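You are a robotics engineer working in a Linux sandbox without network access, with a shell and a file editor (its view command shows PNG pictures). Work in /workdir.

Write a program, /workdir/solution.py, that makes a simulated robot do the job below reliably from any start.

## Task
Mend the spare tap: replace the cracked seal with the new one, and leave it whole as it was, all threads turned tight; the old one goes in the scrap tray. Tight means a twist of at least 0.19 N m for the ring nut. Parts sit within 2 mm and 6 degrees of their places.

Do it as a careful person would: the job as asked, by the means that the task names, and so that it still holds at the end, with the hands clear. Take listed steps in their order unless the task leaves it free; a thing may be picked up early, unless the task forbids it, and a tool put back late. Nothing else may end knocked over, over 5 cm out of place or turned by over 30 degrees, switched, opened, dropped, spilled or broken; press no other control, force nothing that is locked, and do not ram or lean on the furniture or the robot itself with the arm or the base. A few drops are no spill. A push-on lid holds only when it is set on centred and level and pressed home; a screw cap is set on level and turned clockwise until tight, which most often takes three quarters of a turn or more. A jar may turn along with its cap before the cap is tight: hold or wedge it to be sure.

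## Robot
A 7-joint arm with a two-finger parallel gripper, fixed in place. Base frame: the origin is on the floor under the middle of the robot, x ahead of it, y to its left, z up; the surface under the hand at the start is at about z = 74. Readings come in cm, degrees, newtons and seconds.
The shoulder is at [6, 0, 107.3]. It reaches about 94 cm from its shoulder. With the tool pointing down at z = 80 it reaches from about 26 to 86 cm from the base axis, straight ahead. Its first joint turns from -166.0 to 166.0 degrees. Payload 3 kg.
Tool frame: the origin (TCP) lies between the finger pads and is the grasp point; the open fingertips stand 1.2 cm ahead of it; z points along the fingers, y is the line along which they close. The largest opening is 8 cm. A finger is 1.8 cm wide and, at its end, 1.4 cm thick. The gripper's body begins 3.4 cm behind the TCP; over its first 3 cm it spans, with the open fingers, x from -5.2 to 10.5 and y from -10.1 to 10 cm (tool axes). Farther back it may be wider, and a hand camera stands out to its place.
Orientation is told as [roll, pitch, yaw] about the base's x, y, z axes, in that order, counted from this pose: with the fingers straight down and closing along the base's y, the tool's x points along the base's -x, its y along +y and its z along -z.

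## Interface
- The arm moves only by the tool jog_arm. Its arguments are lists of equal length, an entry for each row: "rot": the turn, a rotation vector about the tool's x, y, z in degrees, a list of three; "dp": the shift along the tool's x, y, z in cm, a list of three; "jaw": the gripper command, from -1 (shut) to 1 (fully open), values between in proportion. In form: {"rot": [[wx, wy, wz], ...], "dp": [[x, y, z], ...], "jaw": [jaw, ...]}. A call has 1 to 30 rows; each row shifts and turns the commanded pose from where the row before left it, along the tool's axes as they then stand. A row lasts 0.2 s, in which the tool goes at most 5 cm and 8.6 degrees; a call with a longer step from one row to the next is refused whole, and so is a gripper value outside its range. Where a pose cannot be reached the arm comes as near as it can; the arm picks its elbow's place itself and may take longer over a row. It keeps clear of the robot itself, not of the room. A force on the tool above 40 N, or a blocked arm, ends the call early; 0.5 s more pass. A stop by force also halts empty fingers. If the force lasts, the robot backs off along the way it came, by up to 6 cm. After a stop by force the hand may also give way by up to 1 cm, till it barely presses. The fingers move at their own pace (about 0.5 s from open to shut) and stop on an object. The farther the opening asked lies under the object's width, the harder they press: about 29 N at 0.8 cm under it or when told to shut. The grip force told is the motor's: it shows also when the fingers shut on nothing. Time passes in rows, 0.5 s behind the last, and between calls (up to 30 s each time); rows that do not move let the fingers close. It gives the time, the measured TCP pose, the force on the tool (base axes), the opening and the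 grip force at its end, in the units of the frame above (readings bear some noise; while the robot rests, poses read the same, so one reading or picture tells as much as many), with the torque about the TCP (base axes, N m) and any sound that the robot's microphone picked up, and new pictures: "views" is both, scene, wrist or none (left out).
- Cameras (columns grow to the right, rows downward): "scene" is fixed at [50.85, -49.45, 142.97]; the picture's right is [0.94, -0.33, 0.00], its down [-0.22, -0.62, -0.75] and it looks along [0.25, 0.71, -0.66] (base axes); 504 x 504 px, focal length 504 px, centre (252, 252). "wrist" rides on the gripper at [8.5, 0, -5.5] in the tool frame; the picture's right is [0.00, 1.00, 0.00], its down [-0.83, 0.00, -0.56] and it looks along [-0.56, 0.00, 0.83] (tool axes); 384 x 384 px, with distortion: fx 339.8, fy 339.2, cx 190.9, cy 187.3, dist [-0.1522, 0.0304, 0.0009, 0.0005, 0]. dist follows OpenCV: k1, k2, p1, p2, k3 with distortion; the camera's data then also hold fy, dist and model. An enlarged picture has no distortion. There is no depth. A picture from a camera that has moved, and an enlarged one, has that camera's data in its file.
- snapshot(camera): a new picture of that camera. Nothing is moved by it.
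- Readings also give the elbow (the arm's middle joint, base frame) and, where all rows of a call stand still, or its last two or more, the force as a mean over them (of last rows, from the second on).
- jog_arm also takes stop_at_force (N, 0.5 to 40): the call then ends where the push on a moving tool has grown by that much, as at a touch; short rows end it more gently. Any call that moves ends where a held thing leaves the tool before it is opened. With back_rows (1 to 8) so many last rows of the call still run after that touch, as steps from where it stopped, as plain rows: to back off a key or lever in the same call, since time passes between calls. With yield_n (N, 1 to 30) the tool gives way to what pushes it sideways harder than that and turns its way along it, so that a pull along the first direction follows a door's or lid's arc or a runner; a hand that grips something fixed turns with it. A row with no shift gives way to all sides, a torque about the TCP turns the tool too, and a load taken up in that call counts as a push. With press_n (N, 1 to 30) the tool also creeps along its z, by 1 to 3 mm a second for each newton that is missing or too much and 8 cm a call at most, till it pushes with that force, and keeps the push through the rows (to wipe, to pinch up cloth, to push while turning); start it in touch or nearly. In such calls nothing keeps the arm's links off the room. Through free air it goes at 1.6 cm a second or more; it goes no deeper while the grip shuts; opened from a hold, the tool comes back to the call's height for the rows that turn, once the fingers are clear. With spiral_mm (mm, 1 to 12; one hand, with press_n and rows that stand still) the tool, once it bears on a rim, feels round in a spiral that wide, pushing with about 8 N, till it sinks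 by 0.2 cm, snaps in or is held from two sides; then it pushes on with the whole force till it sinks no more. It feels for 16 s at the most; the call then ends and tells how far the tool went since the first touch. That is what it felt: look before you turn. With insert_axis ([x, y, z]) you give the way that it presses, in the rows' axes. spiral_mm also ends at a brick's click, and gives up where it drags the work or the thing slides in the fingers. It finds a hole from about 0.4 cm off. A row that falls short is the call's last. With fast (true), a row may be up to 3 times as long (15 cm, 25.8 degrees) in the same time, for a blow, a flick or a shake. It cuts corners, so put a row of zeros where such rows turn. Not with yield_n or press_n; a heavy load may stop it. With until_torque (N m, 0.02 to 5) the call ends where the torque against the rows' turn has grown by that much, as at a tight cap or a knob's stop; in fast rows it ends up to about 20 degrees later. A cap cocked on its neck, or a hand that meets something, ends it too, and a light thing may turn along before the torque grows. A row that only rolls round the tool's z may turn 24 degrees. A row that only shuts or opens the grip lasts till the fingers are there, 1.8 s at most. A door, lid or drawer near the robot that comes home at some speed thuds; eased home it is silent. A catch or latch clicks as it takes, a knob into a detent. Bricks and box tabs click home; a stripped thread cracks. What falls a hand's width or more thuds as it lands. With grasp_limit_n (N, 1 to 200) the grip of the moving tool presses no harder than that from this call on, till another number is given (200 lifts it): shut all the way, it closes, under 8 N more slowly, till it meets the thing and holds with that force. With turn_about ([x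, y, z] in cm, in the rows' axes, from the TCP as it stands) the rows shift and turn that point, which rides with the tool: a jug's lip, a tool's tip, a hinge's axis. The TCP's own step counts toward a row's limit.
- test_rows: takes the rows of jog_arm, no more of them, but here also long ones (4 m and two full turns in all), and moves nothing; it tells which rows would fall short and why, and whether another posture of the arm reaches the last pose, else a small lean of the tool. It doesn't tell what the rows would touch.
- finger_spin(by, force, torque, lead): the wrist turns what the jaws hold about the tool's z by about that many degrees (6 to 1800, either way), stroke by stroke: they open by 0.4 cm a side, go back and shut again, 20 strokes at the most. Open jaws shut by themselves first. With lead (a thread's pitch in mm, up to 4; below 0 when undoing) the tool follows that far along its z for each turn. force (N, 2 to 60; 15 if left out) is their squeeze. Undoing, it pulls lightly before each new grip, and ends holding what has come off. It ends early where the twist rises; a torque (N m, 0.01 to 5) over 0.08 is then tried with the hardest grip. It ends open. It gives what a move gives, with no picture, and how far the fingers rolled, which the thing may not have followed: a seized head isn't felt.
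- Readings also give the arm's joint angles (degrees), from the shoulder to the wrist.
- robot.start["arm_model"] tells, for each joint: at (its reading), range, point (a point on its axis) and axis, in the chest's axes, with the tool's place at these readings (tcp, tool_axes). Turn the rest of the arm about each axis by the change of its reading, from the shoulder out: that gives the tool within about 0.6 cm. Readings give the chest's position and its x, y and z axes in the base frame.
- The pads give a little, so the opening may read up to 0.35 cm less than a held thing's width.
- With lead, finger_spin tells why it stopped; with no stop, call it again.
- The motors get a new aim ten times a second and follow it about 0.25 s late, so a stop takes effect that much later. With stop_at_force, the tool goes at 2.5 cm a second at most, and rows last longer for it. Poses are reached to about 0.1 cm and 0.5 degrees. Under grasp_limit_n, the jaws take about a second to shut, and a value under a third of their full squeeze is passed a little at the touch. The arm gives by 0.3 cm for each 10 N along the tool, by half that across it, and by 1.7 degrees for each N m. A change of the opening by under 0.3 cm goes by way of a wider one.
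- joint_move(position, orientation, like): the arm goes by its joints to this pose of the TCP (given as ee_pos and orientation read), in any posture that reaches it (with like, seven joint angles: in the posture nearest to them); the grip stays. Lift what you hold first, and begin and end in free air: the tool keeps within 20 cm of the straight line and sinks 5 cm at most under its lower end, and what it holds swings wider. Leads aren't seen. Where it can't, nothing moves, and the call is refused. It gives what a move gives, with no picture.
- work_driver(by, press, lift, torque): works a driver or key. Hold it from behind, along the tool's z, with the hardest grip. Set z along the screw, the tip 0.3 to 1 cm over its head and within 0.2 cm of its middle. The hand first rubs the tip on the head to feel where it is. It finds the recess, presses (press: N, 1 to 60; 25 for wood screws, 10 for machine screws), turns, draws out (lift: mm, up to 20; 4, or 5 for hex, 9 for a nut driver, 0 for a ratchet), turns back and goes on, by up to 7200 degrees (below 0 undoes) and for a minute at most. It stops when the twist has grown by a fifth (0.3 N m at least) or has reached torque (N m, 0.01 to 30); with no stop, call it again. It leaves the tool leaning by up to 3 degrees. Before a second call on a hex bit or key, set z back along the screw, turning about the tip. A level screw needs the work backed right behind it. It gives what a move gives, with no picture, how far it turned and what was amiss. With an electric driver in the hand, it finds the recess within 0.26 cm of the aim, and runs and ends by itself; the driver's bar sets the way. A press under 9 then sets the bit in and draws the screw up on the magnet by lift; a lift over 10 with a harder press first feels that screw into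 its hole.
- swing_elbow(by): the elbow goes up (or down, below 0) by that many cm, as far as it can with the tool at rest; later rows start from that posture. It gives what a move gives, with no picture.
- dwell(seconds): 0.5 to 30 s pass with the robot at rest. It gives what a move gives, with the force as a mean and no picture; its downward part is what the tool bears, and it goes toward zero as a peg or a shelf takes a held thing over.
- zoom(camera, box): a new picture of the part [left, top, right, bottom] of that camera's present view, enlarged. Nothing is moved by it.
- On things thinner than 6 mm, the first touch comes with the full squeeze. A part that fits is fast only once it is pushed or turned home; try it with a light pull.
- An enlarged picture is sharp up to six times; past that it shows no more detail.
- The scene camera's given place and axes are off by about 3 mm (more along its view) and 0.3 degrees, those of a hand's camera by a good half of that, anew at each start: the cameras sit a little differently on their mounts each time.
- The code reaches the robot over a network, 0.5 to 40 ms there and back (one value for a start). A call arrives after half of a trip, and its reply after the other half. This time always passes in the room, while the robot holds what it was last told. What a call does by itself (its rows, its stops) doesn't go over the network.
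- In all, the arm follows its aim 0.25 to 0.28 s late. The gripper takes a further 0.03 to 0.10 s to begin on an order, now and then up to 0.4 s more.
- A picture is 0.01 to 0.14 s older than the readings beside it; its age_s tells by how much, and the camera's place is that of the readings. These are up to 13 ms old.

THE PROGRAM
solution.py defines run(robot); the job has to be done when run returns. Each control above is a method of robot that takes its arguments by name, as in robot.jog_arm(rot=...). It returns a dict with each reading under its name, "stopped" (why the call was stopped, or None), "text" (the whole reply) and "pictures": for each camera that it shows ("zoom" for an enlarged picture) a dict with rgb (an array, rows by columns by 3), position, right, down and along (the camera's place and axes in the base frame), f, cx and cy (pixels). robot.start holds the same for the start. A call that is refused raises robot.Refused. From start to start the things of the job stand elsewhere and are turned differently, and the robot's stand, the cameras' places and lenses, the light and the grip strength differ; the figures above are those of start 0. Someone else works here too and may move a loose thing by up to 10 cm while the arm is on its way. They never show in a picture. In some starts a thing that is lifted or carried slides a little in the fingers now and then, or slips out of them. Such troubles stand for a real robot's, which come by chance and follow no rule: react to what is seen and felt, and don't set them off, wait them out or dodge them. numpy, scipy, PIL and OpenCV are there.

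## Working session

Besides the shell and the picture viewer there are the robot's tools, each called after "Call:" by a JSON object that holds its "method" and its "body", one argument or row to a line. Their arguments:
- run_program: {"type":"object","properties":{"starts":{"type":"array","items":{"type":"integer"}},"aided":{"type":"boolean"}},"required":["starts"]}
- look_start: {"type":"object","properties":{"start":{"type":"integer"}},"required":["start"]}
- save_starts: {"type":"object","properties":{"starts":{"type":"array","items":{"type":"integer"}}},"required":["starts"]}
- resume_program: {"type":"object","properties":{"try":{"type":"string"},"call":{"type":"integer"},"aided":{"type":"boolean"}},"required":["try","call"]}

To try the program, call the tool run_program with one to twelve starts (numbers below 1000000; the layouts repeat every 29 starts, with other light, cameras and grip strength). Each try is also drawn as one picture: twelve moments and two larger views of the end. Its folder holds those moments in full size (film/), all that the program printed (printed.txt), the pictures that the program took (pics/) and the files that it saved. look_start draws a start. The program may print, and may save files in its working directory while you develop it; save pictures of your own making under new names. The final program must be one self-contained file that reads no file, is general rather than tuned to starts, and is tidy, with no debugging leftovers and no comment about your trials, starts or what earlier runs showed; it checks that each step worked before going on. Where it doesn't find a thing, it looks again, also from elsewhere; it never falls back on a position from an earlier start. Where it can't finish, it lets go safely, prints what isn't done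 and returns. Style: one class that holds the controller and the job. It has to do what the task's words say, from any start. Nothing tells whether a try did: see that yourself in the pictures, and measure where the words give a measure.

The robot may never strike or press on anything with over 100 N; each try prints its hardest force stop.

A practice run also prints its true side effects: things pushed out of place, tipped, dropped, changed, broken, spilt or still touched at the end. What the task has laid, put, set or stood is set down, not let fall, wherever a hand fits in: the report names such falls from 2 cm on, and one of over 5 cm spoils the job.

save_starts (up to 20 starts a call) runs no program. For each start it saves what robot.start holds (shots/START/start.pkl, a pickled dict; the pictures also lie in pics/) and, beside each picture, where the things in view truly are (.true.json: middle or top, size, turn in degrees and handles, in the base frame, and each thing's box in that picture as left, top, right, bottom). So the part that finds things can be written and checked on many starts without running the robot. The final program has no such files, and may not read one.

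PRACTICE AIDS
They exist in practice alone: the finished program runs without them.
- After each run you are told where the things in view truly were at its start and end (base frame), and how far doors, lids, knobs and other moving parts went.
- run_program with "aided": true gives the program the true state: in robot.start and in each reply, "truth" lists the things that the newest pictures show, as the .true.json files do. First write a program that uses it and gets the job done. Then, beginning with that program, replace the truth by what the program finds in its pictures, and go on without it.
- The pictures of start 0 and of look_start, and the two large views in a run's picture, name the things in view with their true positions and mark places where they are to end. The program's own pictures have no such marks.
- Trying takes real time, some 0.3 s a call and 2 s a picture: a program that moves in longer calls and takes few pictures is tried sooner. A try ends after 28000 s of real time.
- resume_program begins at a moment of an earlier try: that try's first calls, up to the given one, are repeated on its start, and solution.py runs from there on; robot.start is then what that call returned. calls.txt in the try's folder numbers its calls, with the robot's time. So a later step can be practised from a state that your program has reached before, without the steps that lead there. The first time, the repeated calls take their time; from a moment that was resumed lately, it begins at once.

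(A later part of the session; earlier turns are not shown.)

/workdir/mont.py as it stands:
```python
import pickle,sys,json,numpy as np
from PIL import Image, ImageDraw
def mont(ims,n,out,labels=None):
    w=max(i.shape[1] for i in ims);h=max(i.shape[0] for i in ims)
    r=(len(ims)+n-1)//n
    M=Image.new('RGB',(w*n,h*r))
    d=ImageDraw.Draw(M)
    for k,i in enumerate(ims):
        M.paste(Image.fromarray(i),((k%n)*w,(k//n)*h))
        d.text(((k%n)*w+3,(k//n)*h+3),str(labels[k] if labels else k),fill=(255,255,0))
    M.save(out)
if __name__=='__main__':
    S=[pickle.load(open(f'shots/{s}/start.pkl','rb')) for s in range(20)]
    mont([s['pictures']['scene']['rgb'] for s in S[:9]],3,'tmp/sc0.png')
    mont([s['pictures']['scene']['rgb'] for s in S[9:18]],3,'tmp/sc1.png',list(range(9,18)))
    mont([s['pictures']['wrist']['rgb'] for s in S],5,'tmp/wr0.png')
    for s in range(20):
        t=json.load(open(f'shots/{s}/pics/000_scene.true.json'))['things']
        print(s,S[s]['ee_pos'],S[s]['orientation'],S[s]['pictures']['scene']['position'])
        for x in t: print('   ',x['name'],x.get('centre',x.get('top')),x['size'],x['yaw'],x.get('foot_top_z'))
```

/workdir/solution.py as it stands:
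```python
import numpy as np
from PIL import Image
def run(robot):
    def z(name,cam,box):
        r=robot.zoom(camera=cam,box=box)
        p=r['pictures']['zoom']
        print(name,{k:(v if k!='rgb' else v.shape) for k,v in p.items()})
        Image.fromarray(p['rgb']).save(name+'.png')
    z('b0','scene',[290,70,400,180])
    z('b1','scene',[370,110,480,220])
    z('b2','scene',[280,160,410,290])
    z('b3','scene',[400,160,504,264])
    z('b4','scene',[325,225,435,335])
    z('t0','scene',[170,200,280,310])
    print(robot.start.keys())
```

View /workdir/tmp/a.png

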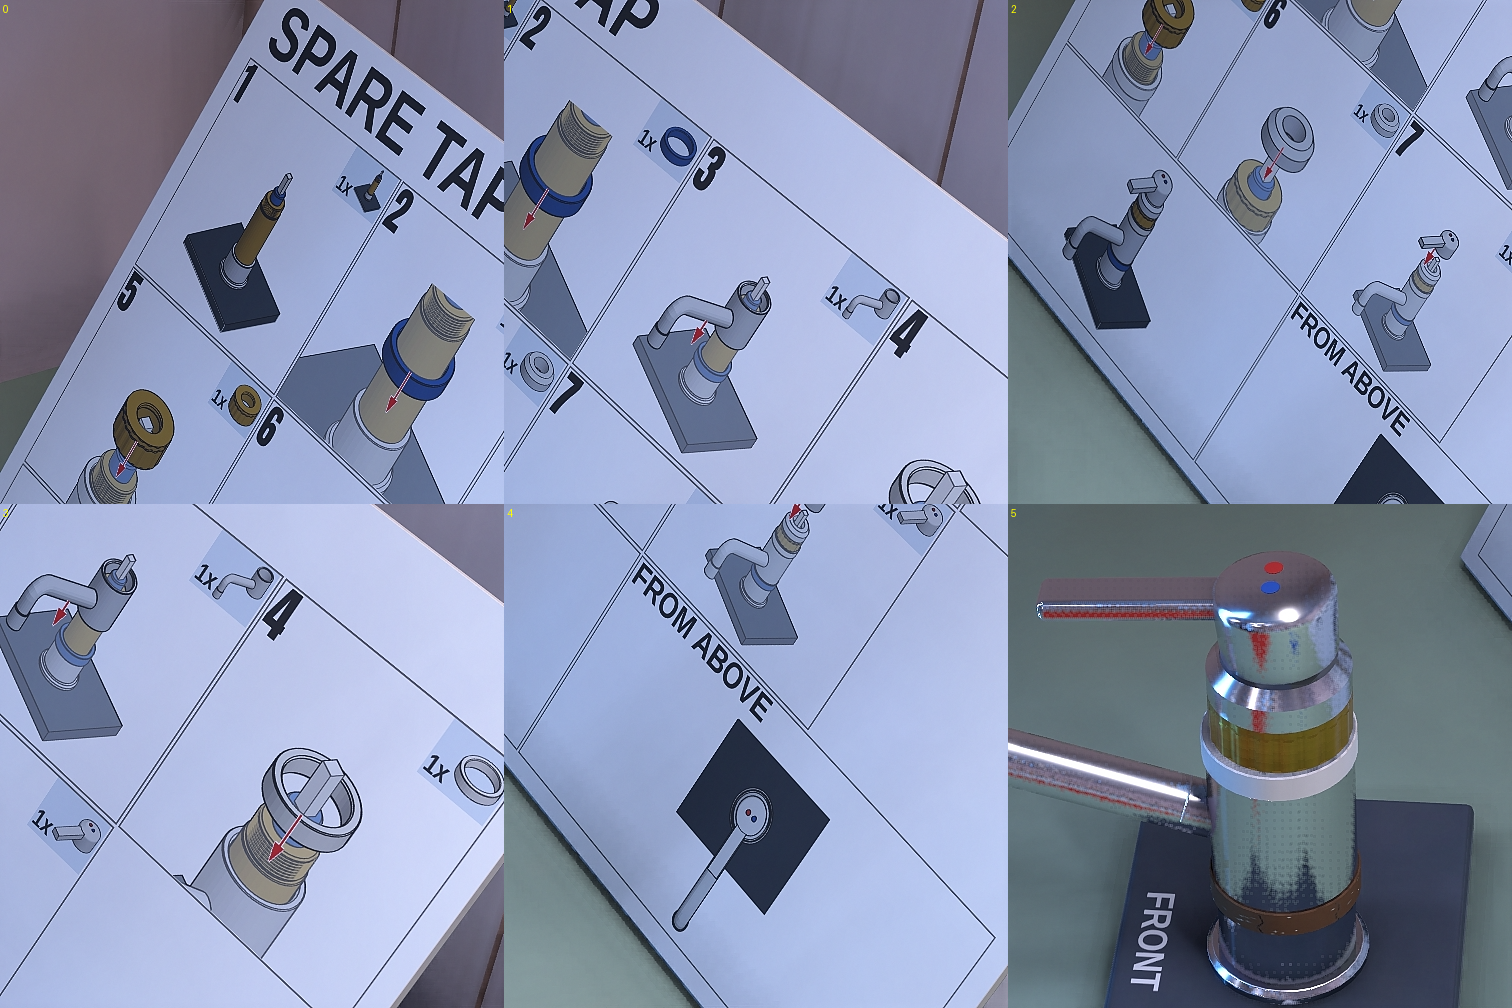

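```bash
cd /workdir; cat > base.py <<'E'
import numpy as np, cv2, pickle
from PIL import Image
from scipy.spatial.transform import Rotation as Rot
np.set_printoptions(precision=2,suppress=True,linewidth=160)
R0=np.diag([-1.,1.,-1.])
UP=np.array([0,0,1.])
def rz(a): return Rot.from_euler('z',a,degrees=True).as_matrix()
def hand(az,tilt=0):
    """tool pointing down, leaned by tilt so that it points along azimuth az; camera on the -az side for tilt 0"""
    return rz(az)@Rot.from_euler('y',-tilt,degrees=True).as_matrix()@R0
def project(pic,P):
    d=np.atleast_2d(P)-pic['position']
    x=d@pic['right']/(d@pic['along']);y=d@pic['down']/(d@pic['along'])
    if 'dist' in pic:
        k1,k2,p1,p2,k3=pic['dist'];r2=x*x+y*y;g=1+k1*r2+k2*r2**2+k3*r2**3
        x,y=x*g+2*p1*x*y+p2*(r2+2*x*x),y*g+p1*(r2+2*y*y)+2*p2*x*y
    return np.c_[pic['f']*x+pic['cx'],pic.get('fy',pic['f'])*y+pic['cy']]
class Dev:
    def __init__(s,robot):
        s.r=robot;s.jaw=1.0 if robot.start['width']>7.9 or robot.start['grasp_force']<2 else -1;s.take(robot.start);s.pics={}
        s.pics.update(robot.start.get('pictures',{}));s.truth={}
        s.tr(robot.start)
    def tr(s,o):
        t=o.get('truth')
        if t is None: return
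        if isinstance(t,dict): t=t.get('things',t)
        for x in t: s.truth[x['name']]=x
    def take(s,o):
        s.o=o
        s.p=np.array(o['ee_pos'],float);s.R=Rot.from_euler('xyz',o['orientation'],degrees=True).as_matrix()@R0
        return o
    def rows(s,p,R,step=4.5,turn=8,jaw=None,p0=None,Ra=None):
        p0=s.p if p0 is None else p0;Ra=s.R if Ra is None else Ra
        rv=Rot.from_matrix(Ra.T@R).as_rotvec(degrees=True);d=np.array(p)-p0
        n=max(1,int(np.ceil(max(np.linalg.norm(d)/step,np.linalg.norm(rv)/turn))))
        rot=[];dp=[];Rc=Ra
        for i in range(n):
            rot.append((rv/n).tolist());dp.append((Rc.T@d/n).tolist());Rc=Rc@Rot.from_rotvec(rv/n,degrees=True).as_matrix()
        return rot,dp
    def go(s,p,R=None,step=4.5,turn=8,jaw=None,**k):
        if jaw is not None: s.jaw=jaw
        R=s.R if R is None else R
        rot,dp=s.rows(p,R,step,turn)
        for i in range(0,len(rot),30):
            o=s.take(s.r.jog_arm(rot=rot[i:i+30],dp=dp[i:i+30],jaw=[s.jaw]*len(rot[i:i+30]),**k))
            if o['stopped']: break
        e=Rot.from_matrix(R@s.R.T).as_rotvec(degrees=True)
        print('go',np.array(p),'err',s.p-p,e,'F',o['contact_force'],'T',o['torque'],'w',o['width'],o['grasp_force'],o['stopped'] or '')
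        return o
    def grip(s,jaw,n=1,**k):
        s.jaw=jaw
        o=s.take(s.r.jog_arm(rot=[[0,0,0]]*n,dp=[[0,0,0]]*n,jaw=[jaw]*n,**k))
        print('grip',s.p,'F',o['contact_force'],'T',o['torque'],'w',o['width'],o['grasp_force'],o['stopped'] or '')
        return o
    def snap(s,cam,name=None):
        o=s.r.snapshot(camera=cam);p=o['pictures'][cam];s.pics[cam]=p;s.tr(o)
        if name: s.save(name,p)
        return p
    def save(s,name,p):
        Image.fromarray(p['rgb']).save(name+'.png');pickle.dump(dict(p,tcp=s.p,R=s.R),open(name+'.pkl','wb'))
    def zoom(s,cam,P,rad,name=None):
        if cam=='wrist' : s.snap(cam)
        pic=s.pics[cam];c=project(pic,P)[0];h=rad*pic['f']/((np.array(P)-pic['position'])@pic['along'])
        N=pic['rgb'].shape[0];h=min(h,N/2);c=np.clip(c,h,N-h)
        o=s.r.zoom(camera=cam,box=[int(c[0]-h),int(c[1]-h),int(c[0]-h)+int(2*h),int(c[1]-h)+int(2*h)]);p=o['pictures']['zoom'];s.tr(o)
        if name: s.save(name,p)
        return p
    def show(s,*names):
        for n in names:
            x=s.truth.get(n)
            if x: print('  ',n,x.get('centre'),x['yaw'],'tilt',x.get('tilt'),x.get('foot_top_z'))
E
cat > mk.sh <<'E'
#!/bin/bash
cat base.py - > solution.py
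E
chmod +x mk.sh
cat > m.py <<'E'
import sys,glob,os
from mont import *
d=sorted(glob.glob('runs/*'))[-1]
a=sys.argv[1:]
if a[0].startswith('runs/'): d=a.pop(0)
n=int(a[0]);names=a[1:]
fs=[]
for x in names: fs+=sorted(glob.glob(d+'/'+x+'.png'))
mont([np.array(Image.open(f).convert('RGB')) for f in fs],n,'tmp/a.png',[os.path.basename(f) for f in fs])
E
./mk.sh <<'E'
def run(robot):
    s=Dev(robot)
    print(type(robot.start['truth']), str(robot.start['truth'])[:300])
    cam=s.pics['scene']
    P=np.array([50,-10,108.])
    P=cam['position']+75*(cam['along']-0.15*cam['down'])
    print(P)
    v=(P-cam['position']);v/=np.linalg.norm(v)
    # tool y along the view
    y=v;z=-UP-(-UP@y)*y;z/=np.linalg.norm(z);x=np.cross(y,z)
    R=np.c_[x,y,z]
    s.go(P,R);s.go(P,R)
    print(s.o['text'])
    s.zoom('scene',s.p-7*s.R[:,2]+2*s.R[:,0],13,'h0')
    s.zoom('scene',s.p-2*s.R[:,2],5,'h1')
    R2=R@rz(90)
    s.go(P,R2);s.go(P,R2)
    s.zoom('scene',s.p-7*s.R[:,2],13,'h2')
    s.zoom('scene',s.p-2*s.R[:,2],6,'h3')
    s.snap('wrist','w0')
    s.grip(-1)
    s.snap('wrist','w1')
    print(s.o['text'])
E
```

```text
(no output)
```

Call:
{"method": "run_program", "body": {
  "starts": [1],
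  "aided": true
}}

```text
start 1: the program ran to its end; ended at 11 s after 11 calls; force stops 0; side effects: none; picture: runs/004_start1/film.png
truly, at the start (base frame, cm): tap body middle [66.1, 26.8, 82.2], turned -121.0 degrees; new seal middle [68.5, 3.3, 74.5], turned 135.0 degrees; tap spout middle [60.8, 30.0, 82.7], turned -121.0 degrees; glide ring middle [66.0, 26.8, 85.0], turned -121.0 degrees; cover ring middle [66.1, 26.8, 87.9], turned -121.0 degrees; tap lever middle [63.7, 28.2, 90.0], turned -121.0 degrees; ring nut middle [66.1, 26.8, 86.4], turned -121.0 degrees; cracked seal middle [66.1, 26.8, 79.0], turned -121.0 degrees; scrap top [48.4, 15.0, 74.4], turned 179.0 degrees; soap bottle middle [55.0, -29.0, 79.4], turned -90.0 degrees
truly, at the end (base frame, cm): tap body middle [66.1, 26.8, 82.2], turned -121.0 degrees; new seal middle [68.5, 3.3, 74.5], turned 135.0 degrees; tap spout middle [60.8, 30.0, 82.7], turned -121.0 degrees; glide ring middle [66.0, 26.8, 85.0], turned -121.0 degrees; cover ring middle [66.1, 26.8, 87.9], turned -121.0 degrees; tap lever middle [63.7, 28.2, 90.0], turned -121.0 degrees; ring nut middle [66.1, 26.8, 86.4], turned -121.0 degrees; cracked seal middle [66.1, 26.8, 79.0], turned -121.0 degrees; scrap top [48.4, 15.0, 74.4], turned 179.0 degrees; scrap tray middle [48.4, 15.0, 75.2], turned 179.0 degrees; leaflet middle [91.4, 23.5, 87.3], turned -91.0 degrees
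<class 'list'> [{'name': 'tap body', 'centre': [66.1, 26.8, 82.2], 'size': [16.0, 12.0, 16.4], 'yaw': -121.0, 'tilt': 0, 'foot_top_z': [74.0, 90.4]}, {'name': 'new seal', 'centre': [68.5, 3.3, 74.5], 'size': [5.1, 5.1, 1.0], 'yaw': 135.0, 'tilt': 0, 'foot_top_z': [74.0, 75.0]}, {'name': 'tap spout', 'centre': [60.
[ 62.39  13.09 111.5 ]
go [ 62.39  13.09 111.5 ] err [-0.03  0.01 -0.14] [-0.12 -0.05 -0.02] F [0.6, 0.3, 0.2] T [0.01, 0.0, -0.02] w 8.01 0.2 
go [ 62.39  13.09 111.5 ] err [-0.01 -0.05  0.  ] [-0.12 -0.05 -0.02] F [-0.9, -0.9, -0.2] T [-0.01, 0.03, 0.01] w 8.01 0.0 
time_s: 4.2
ee_pos: [62.38, 13.04, 111.5]
orientation: [-32.5, 0.1, -26.2]
contact_force: [-0.9, -0.9, -0.2]
torque: [-0.01, 0.03, 0.01]
width: 8.01
grasp_force: 0.0
joint angles: [5.0, 20.3, 19.6, 85.2, -26.8, 101.5, 51.9]
elbow: [23.91, 4.31, 133.99]
joints allow a turn about the tool's z of: [70.0, -270.0]
chest position: [0.0, 0.03, 107.28]
chest axes: [[1.0, 0.0, 0.0], [0.0, 1.0, 0.0], [0.0, 0.0, 1.0]]
go [ 62.39  13.09 111.5 ] err [ 0.06 -0.01  0.18] [-0.09  0.23 -0.02] F [1.1, -1.3, 0.0] T [0.03, 0.03, 0.0] w 8.01 0.1 
go [ 62.39  13.09 111.5 ] err [-0.07 -0.07 -0.07] [ 0.45 -0.03 -0.12] F [0.3, -0.4, 1.0] T [0.11, 0.0, -0.03] w 8.01 0.0 
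grip [ 62.33  13.06 111.42] F [0.2, -0.3, 0.1] T [0.01, 0.0, 0.0] w 0.0 25.2 
time_s: 10.6
ee_pos: [62.33, 13.06, 111.42]
orientation: [0.1, -33.1, -116.2]
contact_force: [0.2, -0.3, 0.1]
mean force: [-0.13, 0.16, -0.08]
torque: [0.01, 0.0, 0.0]
width: 0.0
grasp_force: 25.2
joint angles: [72.7, 37.9, -70.2, 86.6, 6.4, 96.1, 117.6]
elbow: [19.69, 18.36, 130.68]
joints allow a turn about the tool's z of: [30.0, -340.0]
chest position: [0.0, 0.03, 107.28]
chest axes: [[1.0, 0.0, 0.0], [0.0, 1.0, 0.0], [0.0, 0.0, 1.0]]
```

```bash
cd /workdir; python3 m.py 3 'h?' 'w?'
```

```text
(no output)
```

View /workdir/tmp/a.png

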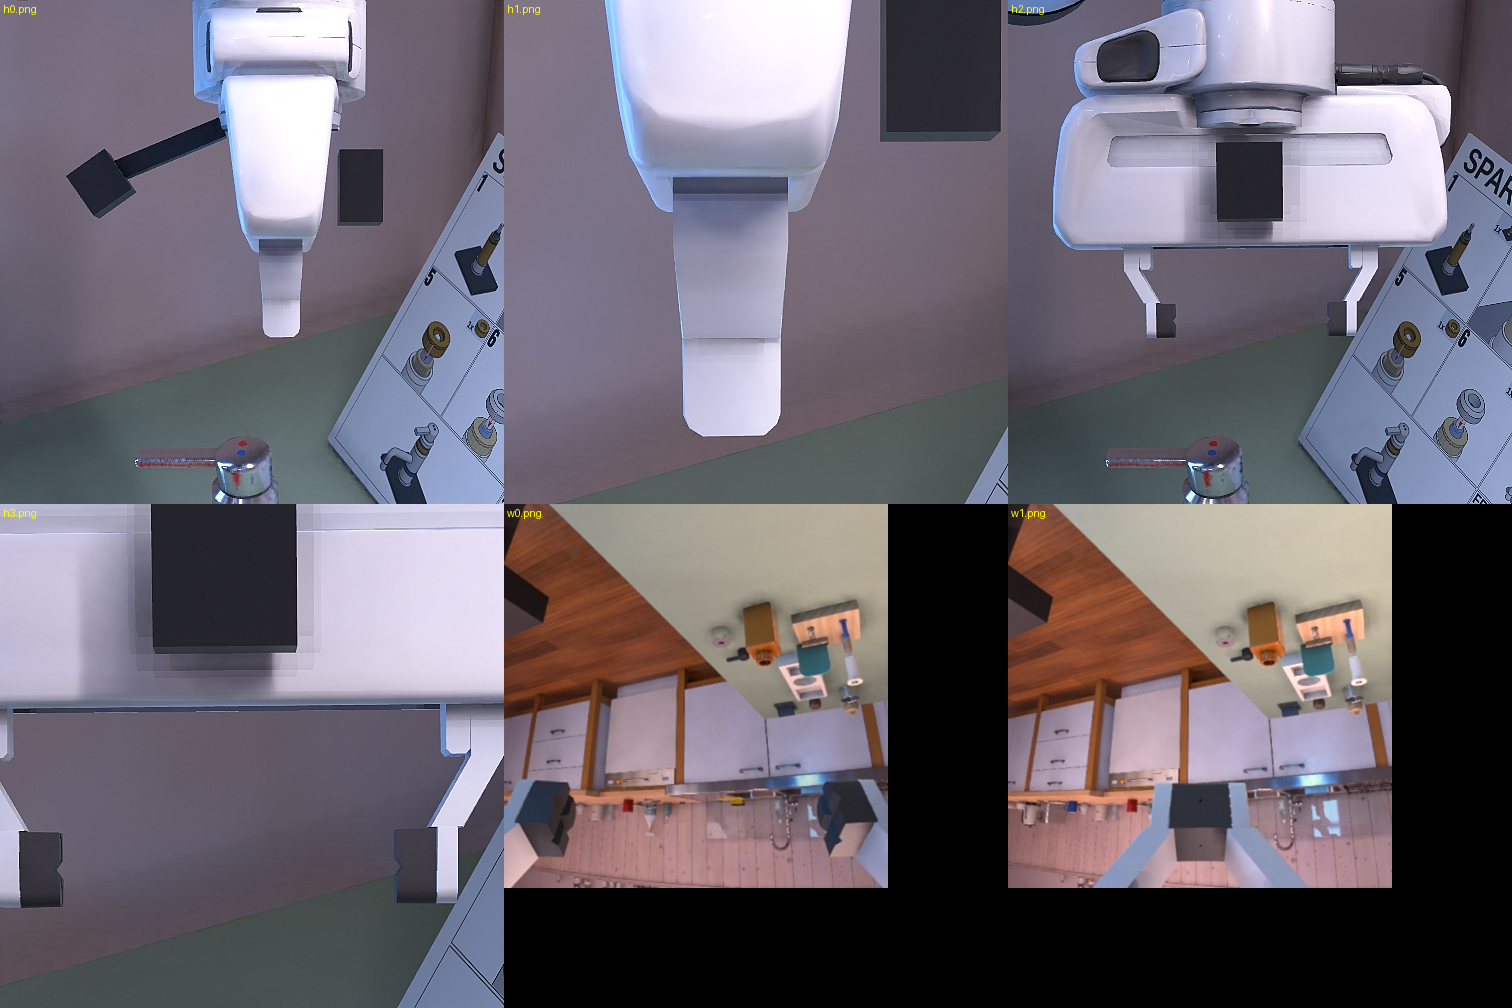

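```bash
cd /workdir
./mk.sh <<'E'
def run(robot):
    s=Dev(robot)
    t=s.truth['tap body'];A=np.array(t['centre'][:2]+[0]);ph=t['yaw']-90
    Z=lambda z:A+UP*z
    R=hand(ph+180)
    s.go(Z(104),R);s.go(Z(98),R)
    s.snap('wrist','w0')
    s.go(Z(90.4),R,step=2);s.go(Z(90.4),R)
    s.grip(-1,grasp_limit_n=25)
    s.snap('wrist','w1');s.show('tap lever')
    for z in (90.7,91.2,92,96): s.go(Z(z),R,step=1)
    s.snap('wrist','w2');s.show('tap lever','cover ring')
    s.zoom('scene',Z(90),6,'s0')
    P=np.array([66,-12,0.])
    s.go(P+UP*96,R);s.go(P+UP*77,R);s.go(P+UP*75,R,step=.3,stop_at_force=4)
    s.grip(0.6);s.go(P+UP*96,R,jaw=1);s.snap('scene');s.show('tap lever')
    s.zoom('scene',P+UP*75,7,'s1')
    s.go(Z(96),R);s.snap('wrist','w3');s.go(Z(88.55),R,step=2);s.go(Z(88.55),R)
    s.grip(-1)
    for z in (88.8,89.2,90,96): s.go(Z(z),R,step=1)
    s.snap('wrist','w4');s.show('ring nut','cover ring')
    s.zoom('scene',Z(90),6,'s2')
E
```

```text
(no output)
```

Call:
{"method": "run_program", "body": {
  "starts": [1],
  "aided": true
}}

```text
start 1: the program ran to its end; ended at 31 s after 31 calls; force stops 0; side effects: mt dome is still touched; picture: runs/005_start1/film.png
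truly, at the start (base frame, cm): tap body middle [66.1, 26.8, 82.2], turned -121.0 degrees; new seal middle [68.5, 3.3, 74.5], turned 135.0 degrees; tap spout middle [60.8, 30.0, 82.7], turned -121.0 degrees; glide ring middle [66.0, 26.8, 85.0], turned -121.0 degrees; cover ring middle [66.1, 26.8, 87.9], turned -121.0 degrees; tap lever middle [63.7, 28.2, 90.0], turned -121.0 degrees; ring nut middle [66.1, 26.8, 86.4], turned -121.0 degrees; cracked seal middle [66.1, 26.8, 79.0], turned -121.0 degrees; scrap top [48.4, 15.0, 74.4], turned 179.0 degrees; soap bottle middle [55.0, -29.0, 79.4], turned -90.0 degrees
truly, at the end (base frame, cm): tap body middle [66.1, 26.8, 82.2], turned -121.0 degrees; new seal middle [68.5, 3.3, 74.5], turned 135.0 degrees; tap spout middle [60.8, 30.0, 82.7], turned -121.0 degrees; glide ring middle [66.0, 26.8, 85.0], turned -121.0 degrees; cover ring middle [66.0, 26.9, 95.3], turned -121.0 degrees; tap lever middle [63.7, -10.7, 75.4], turned -120.0 degrees; ring nut middle [66.1, 26.8, 86.4], turned -121.0 degrees; cracked seal middle [66.1, 26.8, 79.0], turned -121.0 degrees; scrap top [48.4, 15.0, 74.4], turned 179.0 degrees; leaflet middle [91.4, 23.5, 87.3], turned -91.0 degrees; scrap tray middle [48.4, 15.0, 75.2], turned 179.0 degrees
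, 0.01, -0.02] w 8.01 0.1 
grip [66.04 26.78 90.34] F [0.5, -0.1, 0.3] T [0.01, 0.0, 0.0] w 3.9 23.4 
   tap lever [63.7, 28.2, 90.1] -121.0 tilt 3 [88.4, 91.7]
go [66.1 26.8 90.7] err [-0.05  0.04 -0.09] [ 0.09 -0.05 -0.2 ] F [-0.4, -0.9, -1.4] T [0.0, 0.01, -0.04] w 3.9 23.4 
go [66.1 26.8 91.2] err [-0.05  0.05  0.01] [0.  0.  0.3] F [-0.1, -0.1, -1.3] T [0.02, 0.03, 0.01] w 3.9 23.2 
go [66.1 26.8 92. ] err [ 0.01 -0.06 -0.04] [ 0.   0.  -0.2] F [0.4, -0.8, -0.9] T [0.03, -0.04, 0.03] w 3.9 23.3 
go [66.1 26.8 96. ] err [-0.01 -0.05  0.08] [ 0.   0.  -0.2] F [-0.7, 0.0, -1.0] T [0.0, 0.0, 0.0] w 3.9 22.6 
   tap lever [63.7, 28.1, 95.8] -120.0 tilt 3 [94.1, 97.5]
   cover ring [66.1, 26.8, 87.9] -121.0 tilt 0 [87.2, 88.6]
go [ 66. -12.  96.] err [-0.25  0.02 -0.19] [0.14 0.03 0.3 ] F [0.1, 0.5, -0.8] T [0.01, -0.02, 0.02] w 3.9 23.1 
go [ 66. -12.  77.] err [0.13 0.1  0.  ] [-0.31  0.07  0.2 ] F [-0.1, -0.1, -1.0] T [0.03, 0.04, -0.01] w 3.9 23.3 
go [ 66. -12.  75.] err [ 0.01 -0.02  0.61] [-0.33 -0.15 -0.3 ] F [0.9, -0.2, 1.9] T [-0.01, 0.02, 0.01] w 3.9 23.9 stopped in row 7: the force on the tool changed by as much as was asked; the commanded pose now lies on the row's line, as far along as the tool got
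grip [ 66.01 -12.01  75.61] F [-0.2, -0.9, -0.5] T [0.01, 0.01, 0.02] w 6.4 0.1 
go [ 66. -12.  96.] err [-0.06  0.27  0.22] [0.27 0.07 0.2 ] F [1.1, 0.2, 0.0] T [0.01, 0.01, -0.03] w 8.0 0.0 
   tap lever [63.7, -10.7, 75.4] -120.0 tilt 0 [74.0, 76.8]
go [66.1 26.8 96. ] err [ 0.04 -0.14 -0.01] [ 0.19  0.12 -0.2 ] F [0.4, 0.4, 0.2] T [0.03, 0.01, 0.04] w 8.0 0.1 
go [66.1  26.8  88.55] err [-0.06  0.05 -0.15] [-0.21 -0.34 -0.2 ] F [0.0, -0.8, 0.9] T [0.01, -0.01, 0.02] w 8.0 0.1 
go [66.1  26.8  88.55] err [ 0.02  0.01 -0.06] [0.05 0.09 0.4 ] F [-0.2, -0.6, -0.1] T [0.02, -0.01, 0.0] w 8.0 0.0 
grip [66.14 26.74 88.52] F [-0.1, 0.6, 0.2] T [0.02, -0.02, 0.01] w 4.63 25.7 
go [66.1 26.8 88.8] err [-0.04 -0.04  0.04] [ 0.05  0.09 -0.2 ] F [1.7, 0.1, 0.1] T [0.02, -0.03, 0.01] w 4.63 25.4 
go [66.1 26.8 89.2] err [ 0.01  0.06 -0.07] [ 0.05  0.09 -0.2 ] F [-0.1, 0.1, 0.2] T [-0.02, -0.05, 0.03] w 4.63 24.9 
go [66.1 26.8 90. ] err [-0.02  0.04  0.09] [0.05 0.09 0.3 ] F [-0.7, -0.4, 0.7] T [0.0, 0.01, 0.02] w 4.63 25.7 
go [66.1 26.8 96. ] err [ 0.02  0.02 -0.15] [-0.21 -0.34  0.3 ] F [0.5, -0.3, 0.4] T [0.01, -0.01, -0.02] w 4.63 25.5 
   ring nut [66.1, 26.8, 86.4] -121.0 tilt 0 [85.5, 87.2]
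   cover ring [66.0, 26.9, 95.3] -121.0 tilt 0 [94.6, 96.0]
```

```bash
cd /workdir; python3 m.py 4 's?' 'w?'
```

```text
(no output)
```

View /workdir/tmp/a.png

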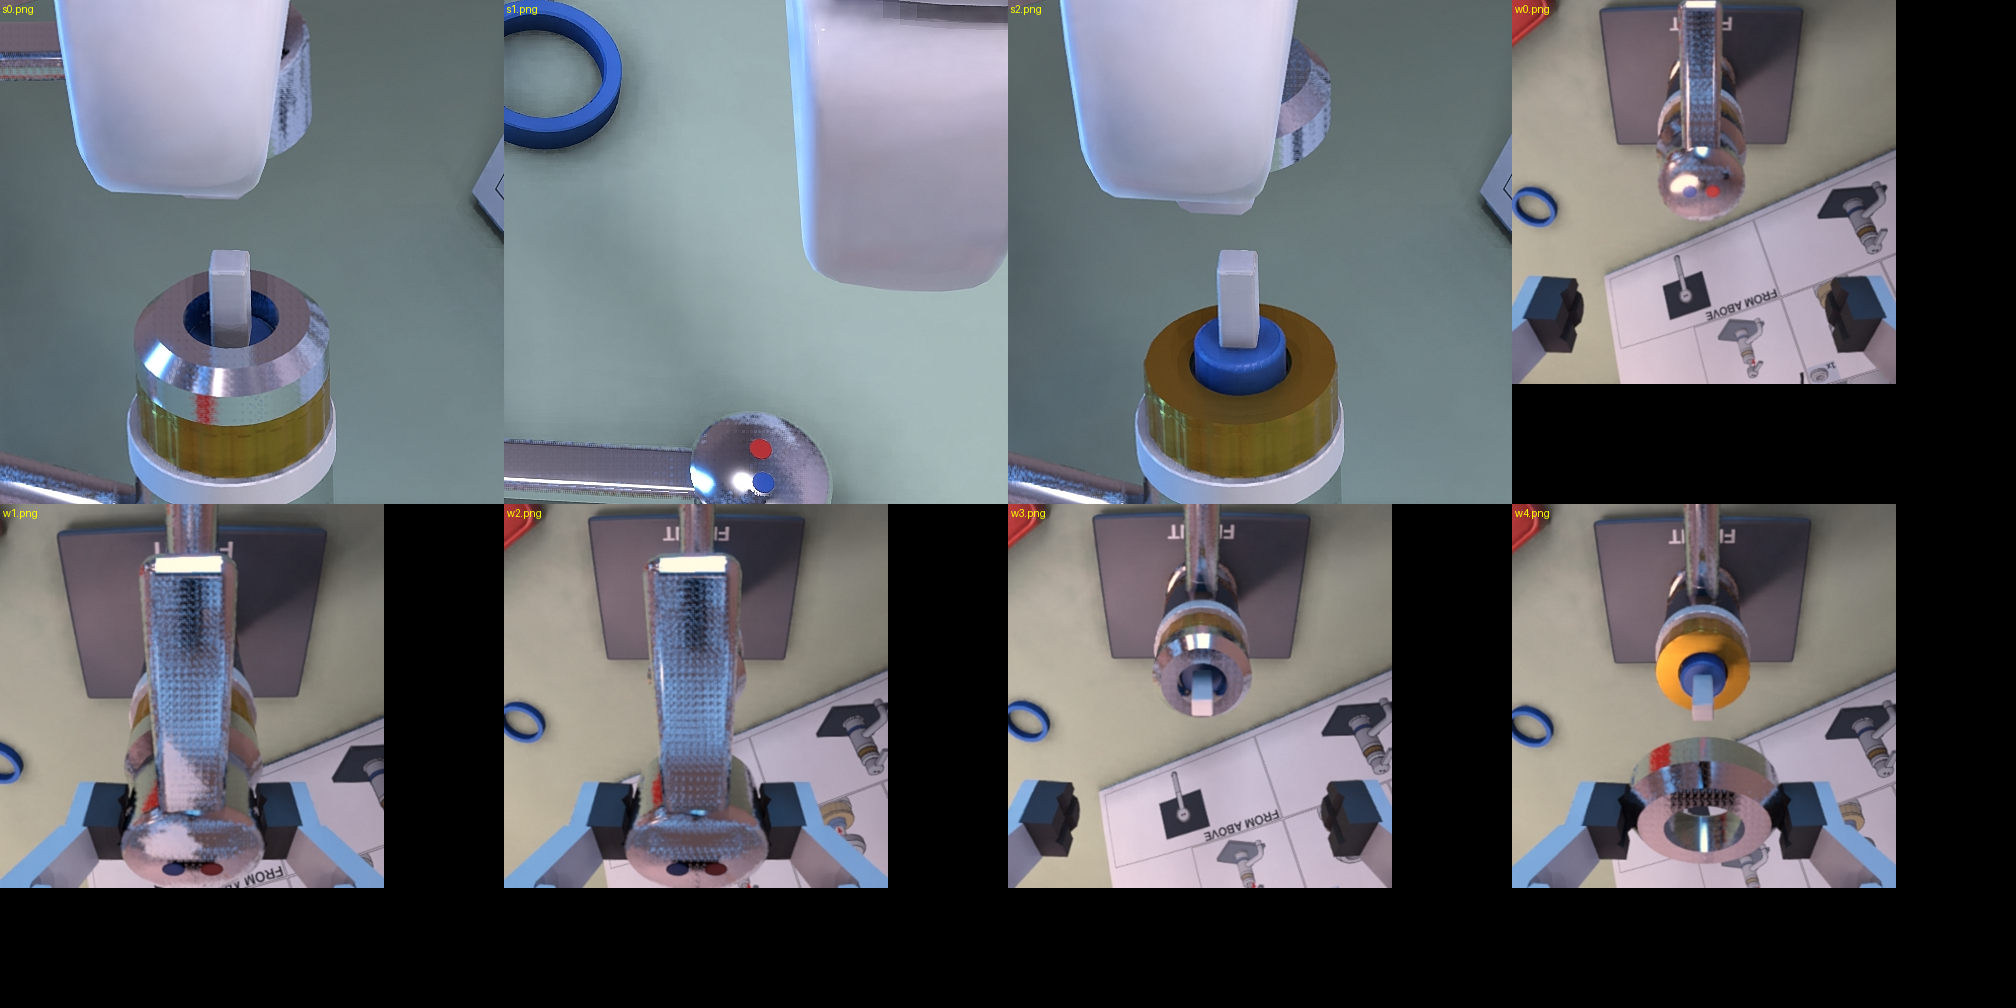

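```bash
cd /workdir; python3 - <<'E'
s=open('base.py').read()
s=s.replace("s.take(robot.start);s.pics={}","s.take(robot.start);s.pics={};s.cp=s.p.copy();s.cR=s.R.copy()")
s=s.replace("""        R=s.R if R is None else R
        rot,dp=s.rows(p,R,step,turn)
""","""        R=s.cR if R is None else R
        rot,dp=s.rows(p,R,step,turn,p0=s.cp,Ra=s.cR);p0=s.cp
""")
s=s.replace("""        e=Rot.from_matrix(R@s.R.T).as_rotvec(degrees=True)
        print('go',np.array(p),'err',s.p-p,e,'F',o['contact_force'],'T',o['torque'],'w',o['width'],o['grasp_force'],o['stopped'] or '')""","""        e=Rot.from_matrix(R@s.R.T).as_rotvec(degrees=True)
        s.cp=np.array(p,float);s.cR=R
        if o['stopped'] or 'press_n' in k or 'yield_n' in k: s.cp=s.p.copy();s.cR=s.R.copy()
        if s.v or o['stopped']: print('go',np.array(p),'err',s.p-p,e,'F',o['contact_force'],'T',o['torque'],'w',o['width'],o['grasp_force'],(o['stopped'] or '')[:60])""")
s=s.replace("class Dev:\n","class Dev:\n    v=True\n    def sync(s,o):\n        s.take(o);s.cp=s.p.copy();s.cR=s.R.copy();return o\n")
open('base.py','w').write(s)
E
tail -3 runs/005_start1/calls.txt | cut -c1-200
./mk.sh <<'E'
def run(robot):
    s=Dev(robot);s.v=False
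    A=np.array([66.08,26.8,0]);ph=-211
    Z=lambda z:A+UP*z
    R=hand(ph+180)
    P=np.array([57,-8,0.])
    s.go(P+UP*96,R);s.go(P+UP*76,R);s.go(P+UP*75,R,step=.3,stop_at_force=4)
    s.grip(0.6);s.go(P+UP*96,R,jaw=1)
    s.v=True
    s.go(Z(96),R);s.go(Z(87.4),R,step=2)
    s.grip(-1,grasp_limit_n=200)
    for a in (10,20,30,60):
        s.go(Z(87.4+a/360*.2),rz(a)@R,turn=5)
    s.snap('scene');s.show('ring nut','tap body','tap spout')
    o=s.sync(robot.finger_spin(by=-720,force=15,lead=-2));print(o['text'])
    s.snap('wrist','w0');s.show('ring nut','tap body','tap spout')
E
```

```text
29 30.7 s jog_arm
30 30.7 s snapshot
31 30.8 s zoom
```

Call:
{"method": "resume_program", "body": {
  "try": "runs/005_start1",
  "call": 31,
  "aided": true
}}

```text
start 1: the program ran to its end; ended at 104 s after 15 calls; force stops 0; side effects: none; picture: runs/006_start1/film.png
truly, at the start (base frame, cm): tap body middle [66.1, 26.8, 82.2], turned -121.0 degrees; new seal middle [68.5, 3.3, 74.5], turned 135.0 degrees; tap spout middle [60.8, 30.0, 82.7], turned -121.0 degrees; glide ring middle [66.0, 26.8, 85.0], turned -121.0 degrees; cover ring middle [66.1, 26.8, 87.9], turned -121.0 degrees; tap lever middle [63.7, 28.2, 90.0], turned -121.0 degrees; ring nut middle [66.1, 26.8, 86.4], turned -121.0 degrees; cracked seal middle [66.1, 26.8, 79.0], turned -121.0 degrees; scrap top [48.4, 15.0, 74.4], turned 179.0 degrees; soap bottle middle [55.0, -29.0, 79.4], turned -90.0 degrees
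truly, at the end (base frame, cm): tap body middle [66.1, 26.8, 82.2], turned -121.0 degrees; new seal middle [68.5, 3.3, 74.5], turned 135.0 degrees; tap spout middle [60.8, 30.0, 82.6], turned -121.0 degrees; glide ring middle [66.0, 26.8, 85.1], turned -120.0 degrees; cover ring middle [57.2, -7.9, 75.1], turned -120.0 degrees; tap lever middle [63.7, -10.6, 75.1], turned -120.0 degrees; ring nut middle [66.1, 26.8, 86.7], turned -61.0 degrees; cracked seal middle [66.1, 26.8, 79.0], turned -120.0 degrees; scrap top [48.4, 15.0, 74.4], turned 179.0 degrees; scrap tray middle [48.4, 15.0, 75.2], turned 179.0 degrees; leaflet middle [91.4, 23.5, 87.3], turned -91.0 degrees
go [57. -8. 75.] err [0.28 0.03 0.68] [ 0.   0.  -0.2] F [0.1, 0.1, 1.2] T [0.02, 0.02, 0.04] w 4.59 25.4 stopped in row 3: the force on the tool changed by as much a
grip [57.27 -7.97 75.67] F [0.2, 0.6, 0.1] T [0.01, 0.02, -0.03] w 6.42 0.0 
go [66.08 26.8  96.  ] err [-0.19 -0.24  0.17] [ 0.   0.  -0.2] F [0.0, -0.5, 0.6] T [-0.03, 0.04, 0.0] w 8.01 0.0 
go [66.08 26.8  87.4 ] err [-0.08 -0.11  0.09] [ 0.   0.  -0.2] F [0.8, 0.4, -0.5] T [0.02, 0.02, -0.01] w 8.01 0.0 
grip [66.05 26.8  87.51] F [3.7, 1.7, 0.0] T [-0.03, 0.05, 0.03] w 4.67 31.5 
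go [66.08 26.8  87.41] err [-0.03 -0.01  0.1 ] [0.07 0.19 0.4 ] F [5.1, 2.7, -0.2] T [-0.04, 0.05, -0.28] w 4.67 32.2 
go [66.08 26.8  87.41] err [-0.04 -0.01  0.11] [0.06 0.29 0.4 ] F [1.6, 2.0, 0.4] T [-0.06, 0.02, -0.19] w 4.67 32.3 
go [66.08 26.8  87.42] err [-0.04 -0.02  0.1 ] [0.01 0.3  0.2 ] F [1.2, 2.0, 2.4] T [-0.03, 0.06, 0.04] w 4.67 32.1 
go [66.08 26.8  87.43] err [-0.03 -0.04  0.1 ] [-0.15  0.26 -0.1 ] F [3.0, 3.0, 0.4] T [-0.04, 0.06, -0.05] w 4.67 32.4 
   ring nut [66.1, 26.8, 86.4] -61.0 tilt 0 [85.6, 87.3]
   tap body [66.1, 26.8, 82.2] -121.0 tilt 0 [74.0, 90.4]
   tap spout [60.7, 29.9, 82.6] -120.0 tilt 1 [79.3, 86.0]
time_s: 103.7
ee_pos: [66.15, 26.84, 87.84]
orientation: [-0.1, 0.0, -150.8]
contact_force: [0.0, 0.0, -0.3]
mean force: [-0.08, -0.02, -0.21]
torque: [-0.03, 0.04, 0.0]
width: 7.13
grasp_force: 0.1
joint angles: [-14.2, 42.5, 44.3, 100.3, -36.4, 52.6, -163.7]
elbow: [32.37, -0.64, 126.97]
chest position: [0.0, 0.03, 107.28]
chest axes: [[1.0, 0.0, 0.0], [0.0, 1.0, 0.0], [0.0, 0.0, 1.0]]
fingers rolled: -720.0
strokes: 5
   ring nut [66.1, 26.8, 86.7] -61.0 tilt 0 [85.9, 87.6]
   tap body [66.1, 26.8, 82.2] -121.0 tilt 0 [74.0, 90.4]
   tap spout [60.8, 30.0, 82.6] -121.0 tilt 2 [79.1, 86.1]
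```

```bash
cd /workdir; tail -2 runs/006_start1/calls.txt | cut -c1-200
./mk.sh <<'E'
def run(robot):
    s=Dev(robot)
    for i in range(4):
        o=s.sync(robot.finger_spin(by=-360,force=15,lead=-1.5));print(o['text'].split('chest axes')[1][55:],o['ee_pos'],o['width'],o['time_s'],o['stopped'])
        s.snap('wrist','w%d'%i);s.show('ring nut')
        if o['width']<5: break
    s.zoom('scene',s.p,6,'s0')
E
```

```text
45 103.7 s finger_spin
46 103.7 s snapshot
```

Call:
{"method": "resume_program", "body": {
  "try": "runs/006_start1",
  "call": 46,
  "aided": true
}}

```text
start 1: the program crashed; ended at 242 s after 8 calls; force stops 0; side effects: none; picture: runs/007_start1/film.png
truly, at the start (base frame, cm): tap body middle [66.1, 26.8, 82.2], turned -121.0 degrees; new seal middle [68.5, 3.3, 74.5], turned 135.0 degrees; tap spout middle [60.8, 30.0, 82.7], turned -121.0 degrees; glide ring middle [66.0, 26.8, 85.0], turned -121.0 degrees; cover ring middle [66.1, 26.8, 87.9], turned -121.0 degrees; tap lever middle [63.7, 28.2, 90.0], turned -121.0 degrees; ring nut middle [66.1, 26.8, 86.4], turned -121.0 degrees; cracked seal middle [66.1, 26.8, 79.0], turned -121.0 degrees; scrap top [48.4, 15.0, 74.4], turned 179.0 degrees; soap bottle middle [55.0, -29.0, 79.4], turned -90.0 degrees
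truly, at the end (base frame, cm): tap body middle [66.1, 26.8, 82.2], turned -121.0 degrees; new seal middle [68.5, 3.3, 74.5], turned 135.0 degrees; tap spout middle [60.8, 30.0, 82.6], turned -121.0 degrees; glide ring middle [66.0, 26.8, 85.1], turned -121.0 degrees; cover ring middle [57.2, -7.9, 75.1], turned -120.0 degrees; tap lever middle [63.7, -10.6, 75.1], turned -120.0 degrees; ring nut middle [66.1, 26.8, 87.3], turned -64.0 degrees; cracked seal middle [66.1, 26.8, 79.0], turned -121.0 degrees; scrap top [48.4, 15.0, 74.4], turned 179.0 degrees; scrap tray middle [48.4, 15.0, 75.2], turned 179.0 degrees; leaflet middle [91.4, 23.5, 87.3], turned -91.0 degrees
ingers rolled: -360.0
strokes: 3 [66.11, 26.78, 88.02] 7.09 138.1 None
   ring nut [66.1, 26.8, 86.9] -61.0 tilt 0 [86.0, 87.7]
ingers rolled: -360.0
strokes: 3 [66.09, 26.8, 88.22] 7.09 172.6 None
   ring nut [66.1, 26.8, 87.0] -62.0 tilt 0 [86.2, 87.9]
ingers rolled: -360.0
strokes: 3 [66.07, 26.79, 88.42] 7.09 207.5 None
   ring nut [66.1, 26.8, 87.2] -63.0 tilt 0 [86.3, 88.0]
ingers rolled: -360.0
strokes: 3 [66.03, 26.76, 88.63] 7.08 242.4 None
   ring nut [66.1, 26.8, 87.3] -64.0 tilt 0 [86.4, 88.1]
Traceback (most recent call last):
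  File "solution.py", line 83, in run
    s.zoom('scene',s.p,6,'s0')
    ~~~~~~^^^^^^^^^^^^^^^^^^^^
  File "solution.py", line 68, in zoom
    pic=s.pics[cam];c=project(pic,P)[0];h=rad*pic['f']/((np.array(P)-pic['position'])@pic['along'])
        ~~~~~~^^^^^
KeyError: 'scene'
```

```bash
cd /workdir; tail -1 runs/007_start1/calls.txt | cut -c1-200
./mk.sh <<'E'
def run(robot):
    s=Dev(robot);s.snap('scene')
    for i in range(4):
        o=s.sync(robot.finger_spin(by=-360,force=15,lead=-1.5));print(o['text'].split('chest axes')[1][55:],o['ee_pos'],o['width'],o['time_s'],o['stopped'])
        s.snap('scene');s.show('ring nut')
        if o['width']<5: break
    s.v=True
    s.grip(-1)
    for dz in (.1,.2,.3,.5,8):
        o=s.go(s.cp+UP*dz,stop_at_force=8)
        if o['stopped']: break
    s.zoom('scene',np.array([66.1,26.8,87]),5,'s0');s.snap('wrist','w0');s.show('ring nut')
E
```

```text
54 242.4 s snapshot
```

Call:
{"method": "resume_program", "body": {
  "try": "runs/007_start1",
  "call": 54,
  "aided": true
}}

```text
start 1: the program ran to its end; ended at 281 s after 11 calls; force stops 0; side effects: mt nut is still touched; picture: runs/008_start1/film.png
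truly, at the start (base frame, cm): tap body middle [66.1, 26.8, 82.2], turned -121.0 degrees; new seal middle [68.5, 3.3, 74.5], turned 135.0 degrees; tap spout middle [60.8, 30.0, 82.7], turned -121.0 degrees; glide ring middle [66.0, 26.8, 85.0], turned -121.0 degrees; cover ring middle [66.1, 26.8, 87.9], turned -121.0 degrees; tap lever middle [63.7, 28.2, 90.0], turned -121.0 degrees; ring nut middle [66.1, 26.8, 86.4], turned -121.0 degrees; cracked seal middle [66.1, 26.8, 79.0], turned -121.0 degrees; scrap top [48.4, 15.0, 74.4], turned 179.0 degrees; soap bottle middle [55.0, -29.0, 79.4], turned -90.0 degrees
truly, at the end (base frame, cm): tap body middle [66.1, 26.8, 82.2], turned -120.0 degrees; new seal middle [68.5, 3.3, 74.5], turned 135.0 degrees; tap spout middle [60.7, 29.9, 82.6], turned -120.0 degrees; glide ring middle [66.0, 26.8, 85.1], turned -120.0 degrees; cover ring middle [57.2, -7.9, 75.1], turned -120.0 degrees; tap lever middle [63.7, -10.6, 75.1], turned -120.0 degrees; ring nut middle [66.1, 26.7, 97.0], turned 114.0 degrees; cracked seal middle [66.2, 26.8, 79.0], turned -120.0 degrees; scrap top [48.4, 15.0, 74.4], turned 179.0 degrees; leaflet middle [91.4, 23.5, 87.3], turned -91.0 degrees; scrap tray middle [48.4, 15.0, 75.2], turned 179.0 degrees
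ingers rolled: -270.0
strokes: 4
stopped: it has come off its thread and is still held [66.16, 26.71, 89.15] 4.65 272.9 it has come off its thread and is still held
   ring nut [66.1, 26.8, 87.9] 114.0 tilt 1 [86.9, 88.8]
grip [66.15 26.72 89.19] F [0.5, 0.7, -1.3] T [0.03, -0.02, -0.01] w 4.62 31.4 
go [66.16 26.71 89.25] err [-0.02  0.03  0.01] [0. 0. 0.] F [1.1, 0.2, -1.2] T [0.0, -0.01, 0.01] w 4.62 31.7 
go [66.16 26.71 89.45] err [-0.08 -0.08 -0.01] [0. 0. 0.] F [-0.3, 0.1, -0.4] T [-0.03, 0.0, 0.0] w 4.62 31.4 
go [66.16 26.71 89.75] err [-0.07 -0.06  0.02] [0. 0. 0.] F [0.0, -0.1, -1.6] T [0.01, -0.01, 0.01] w 4.62 31.8 
go [66.16 26.71 90.25] err [-0.02 -0.09  0.06] [ 0.09 -0.05  0.  ] F [-0.8, 1.0, -1.1] T [-0.02, -0.02, -0.02] w 4.62 31.4 
go [66.16 26.71 98.25] err [ 0.   -0.06  0.07] [ 0.09 -0.05  0.  ] F [0.6, 0.2, -1.1] T [0.0, -0.01, -0.02] w 4.62 31.2 
   ring nut [66.1, 26.7, 97.0] 114.0 tilt 1 [96.1, 98.0]
```

```bash
cd /workdir; python3 m.py 4 's?' 'w?'
```

```text
(no output)
```

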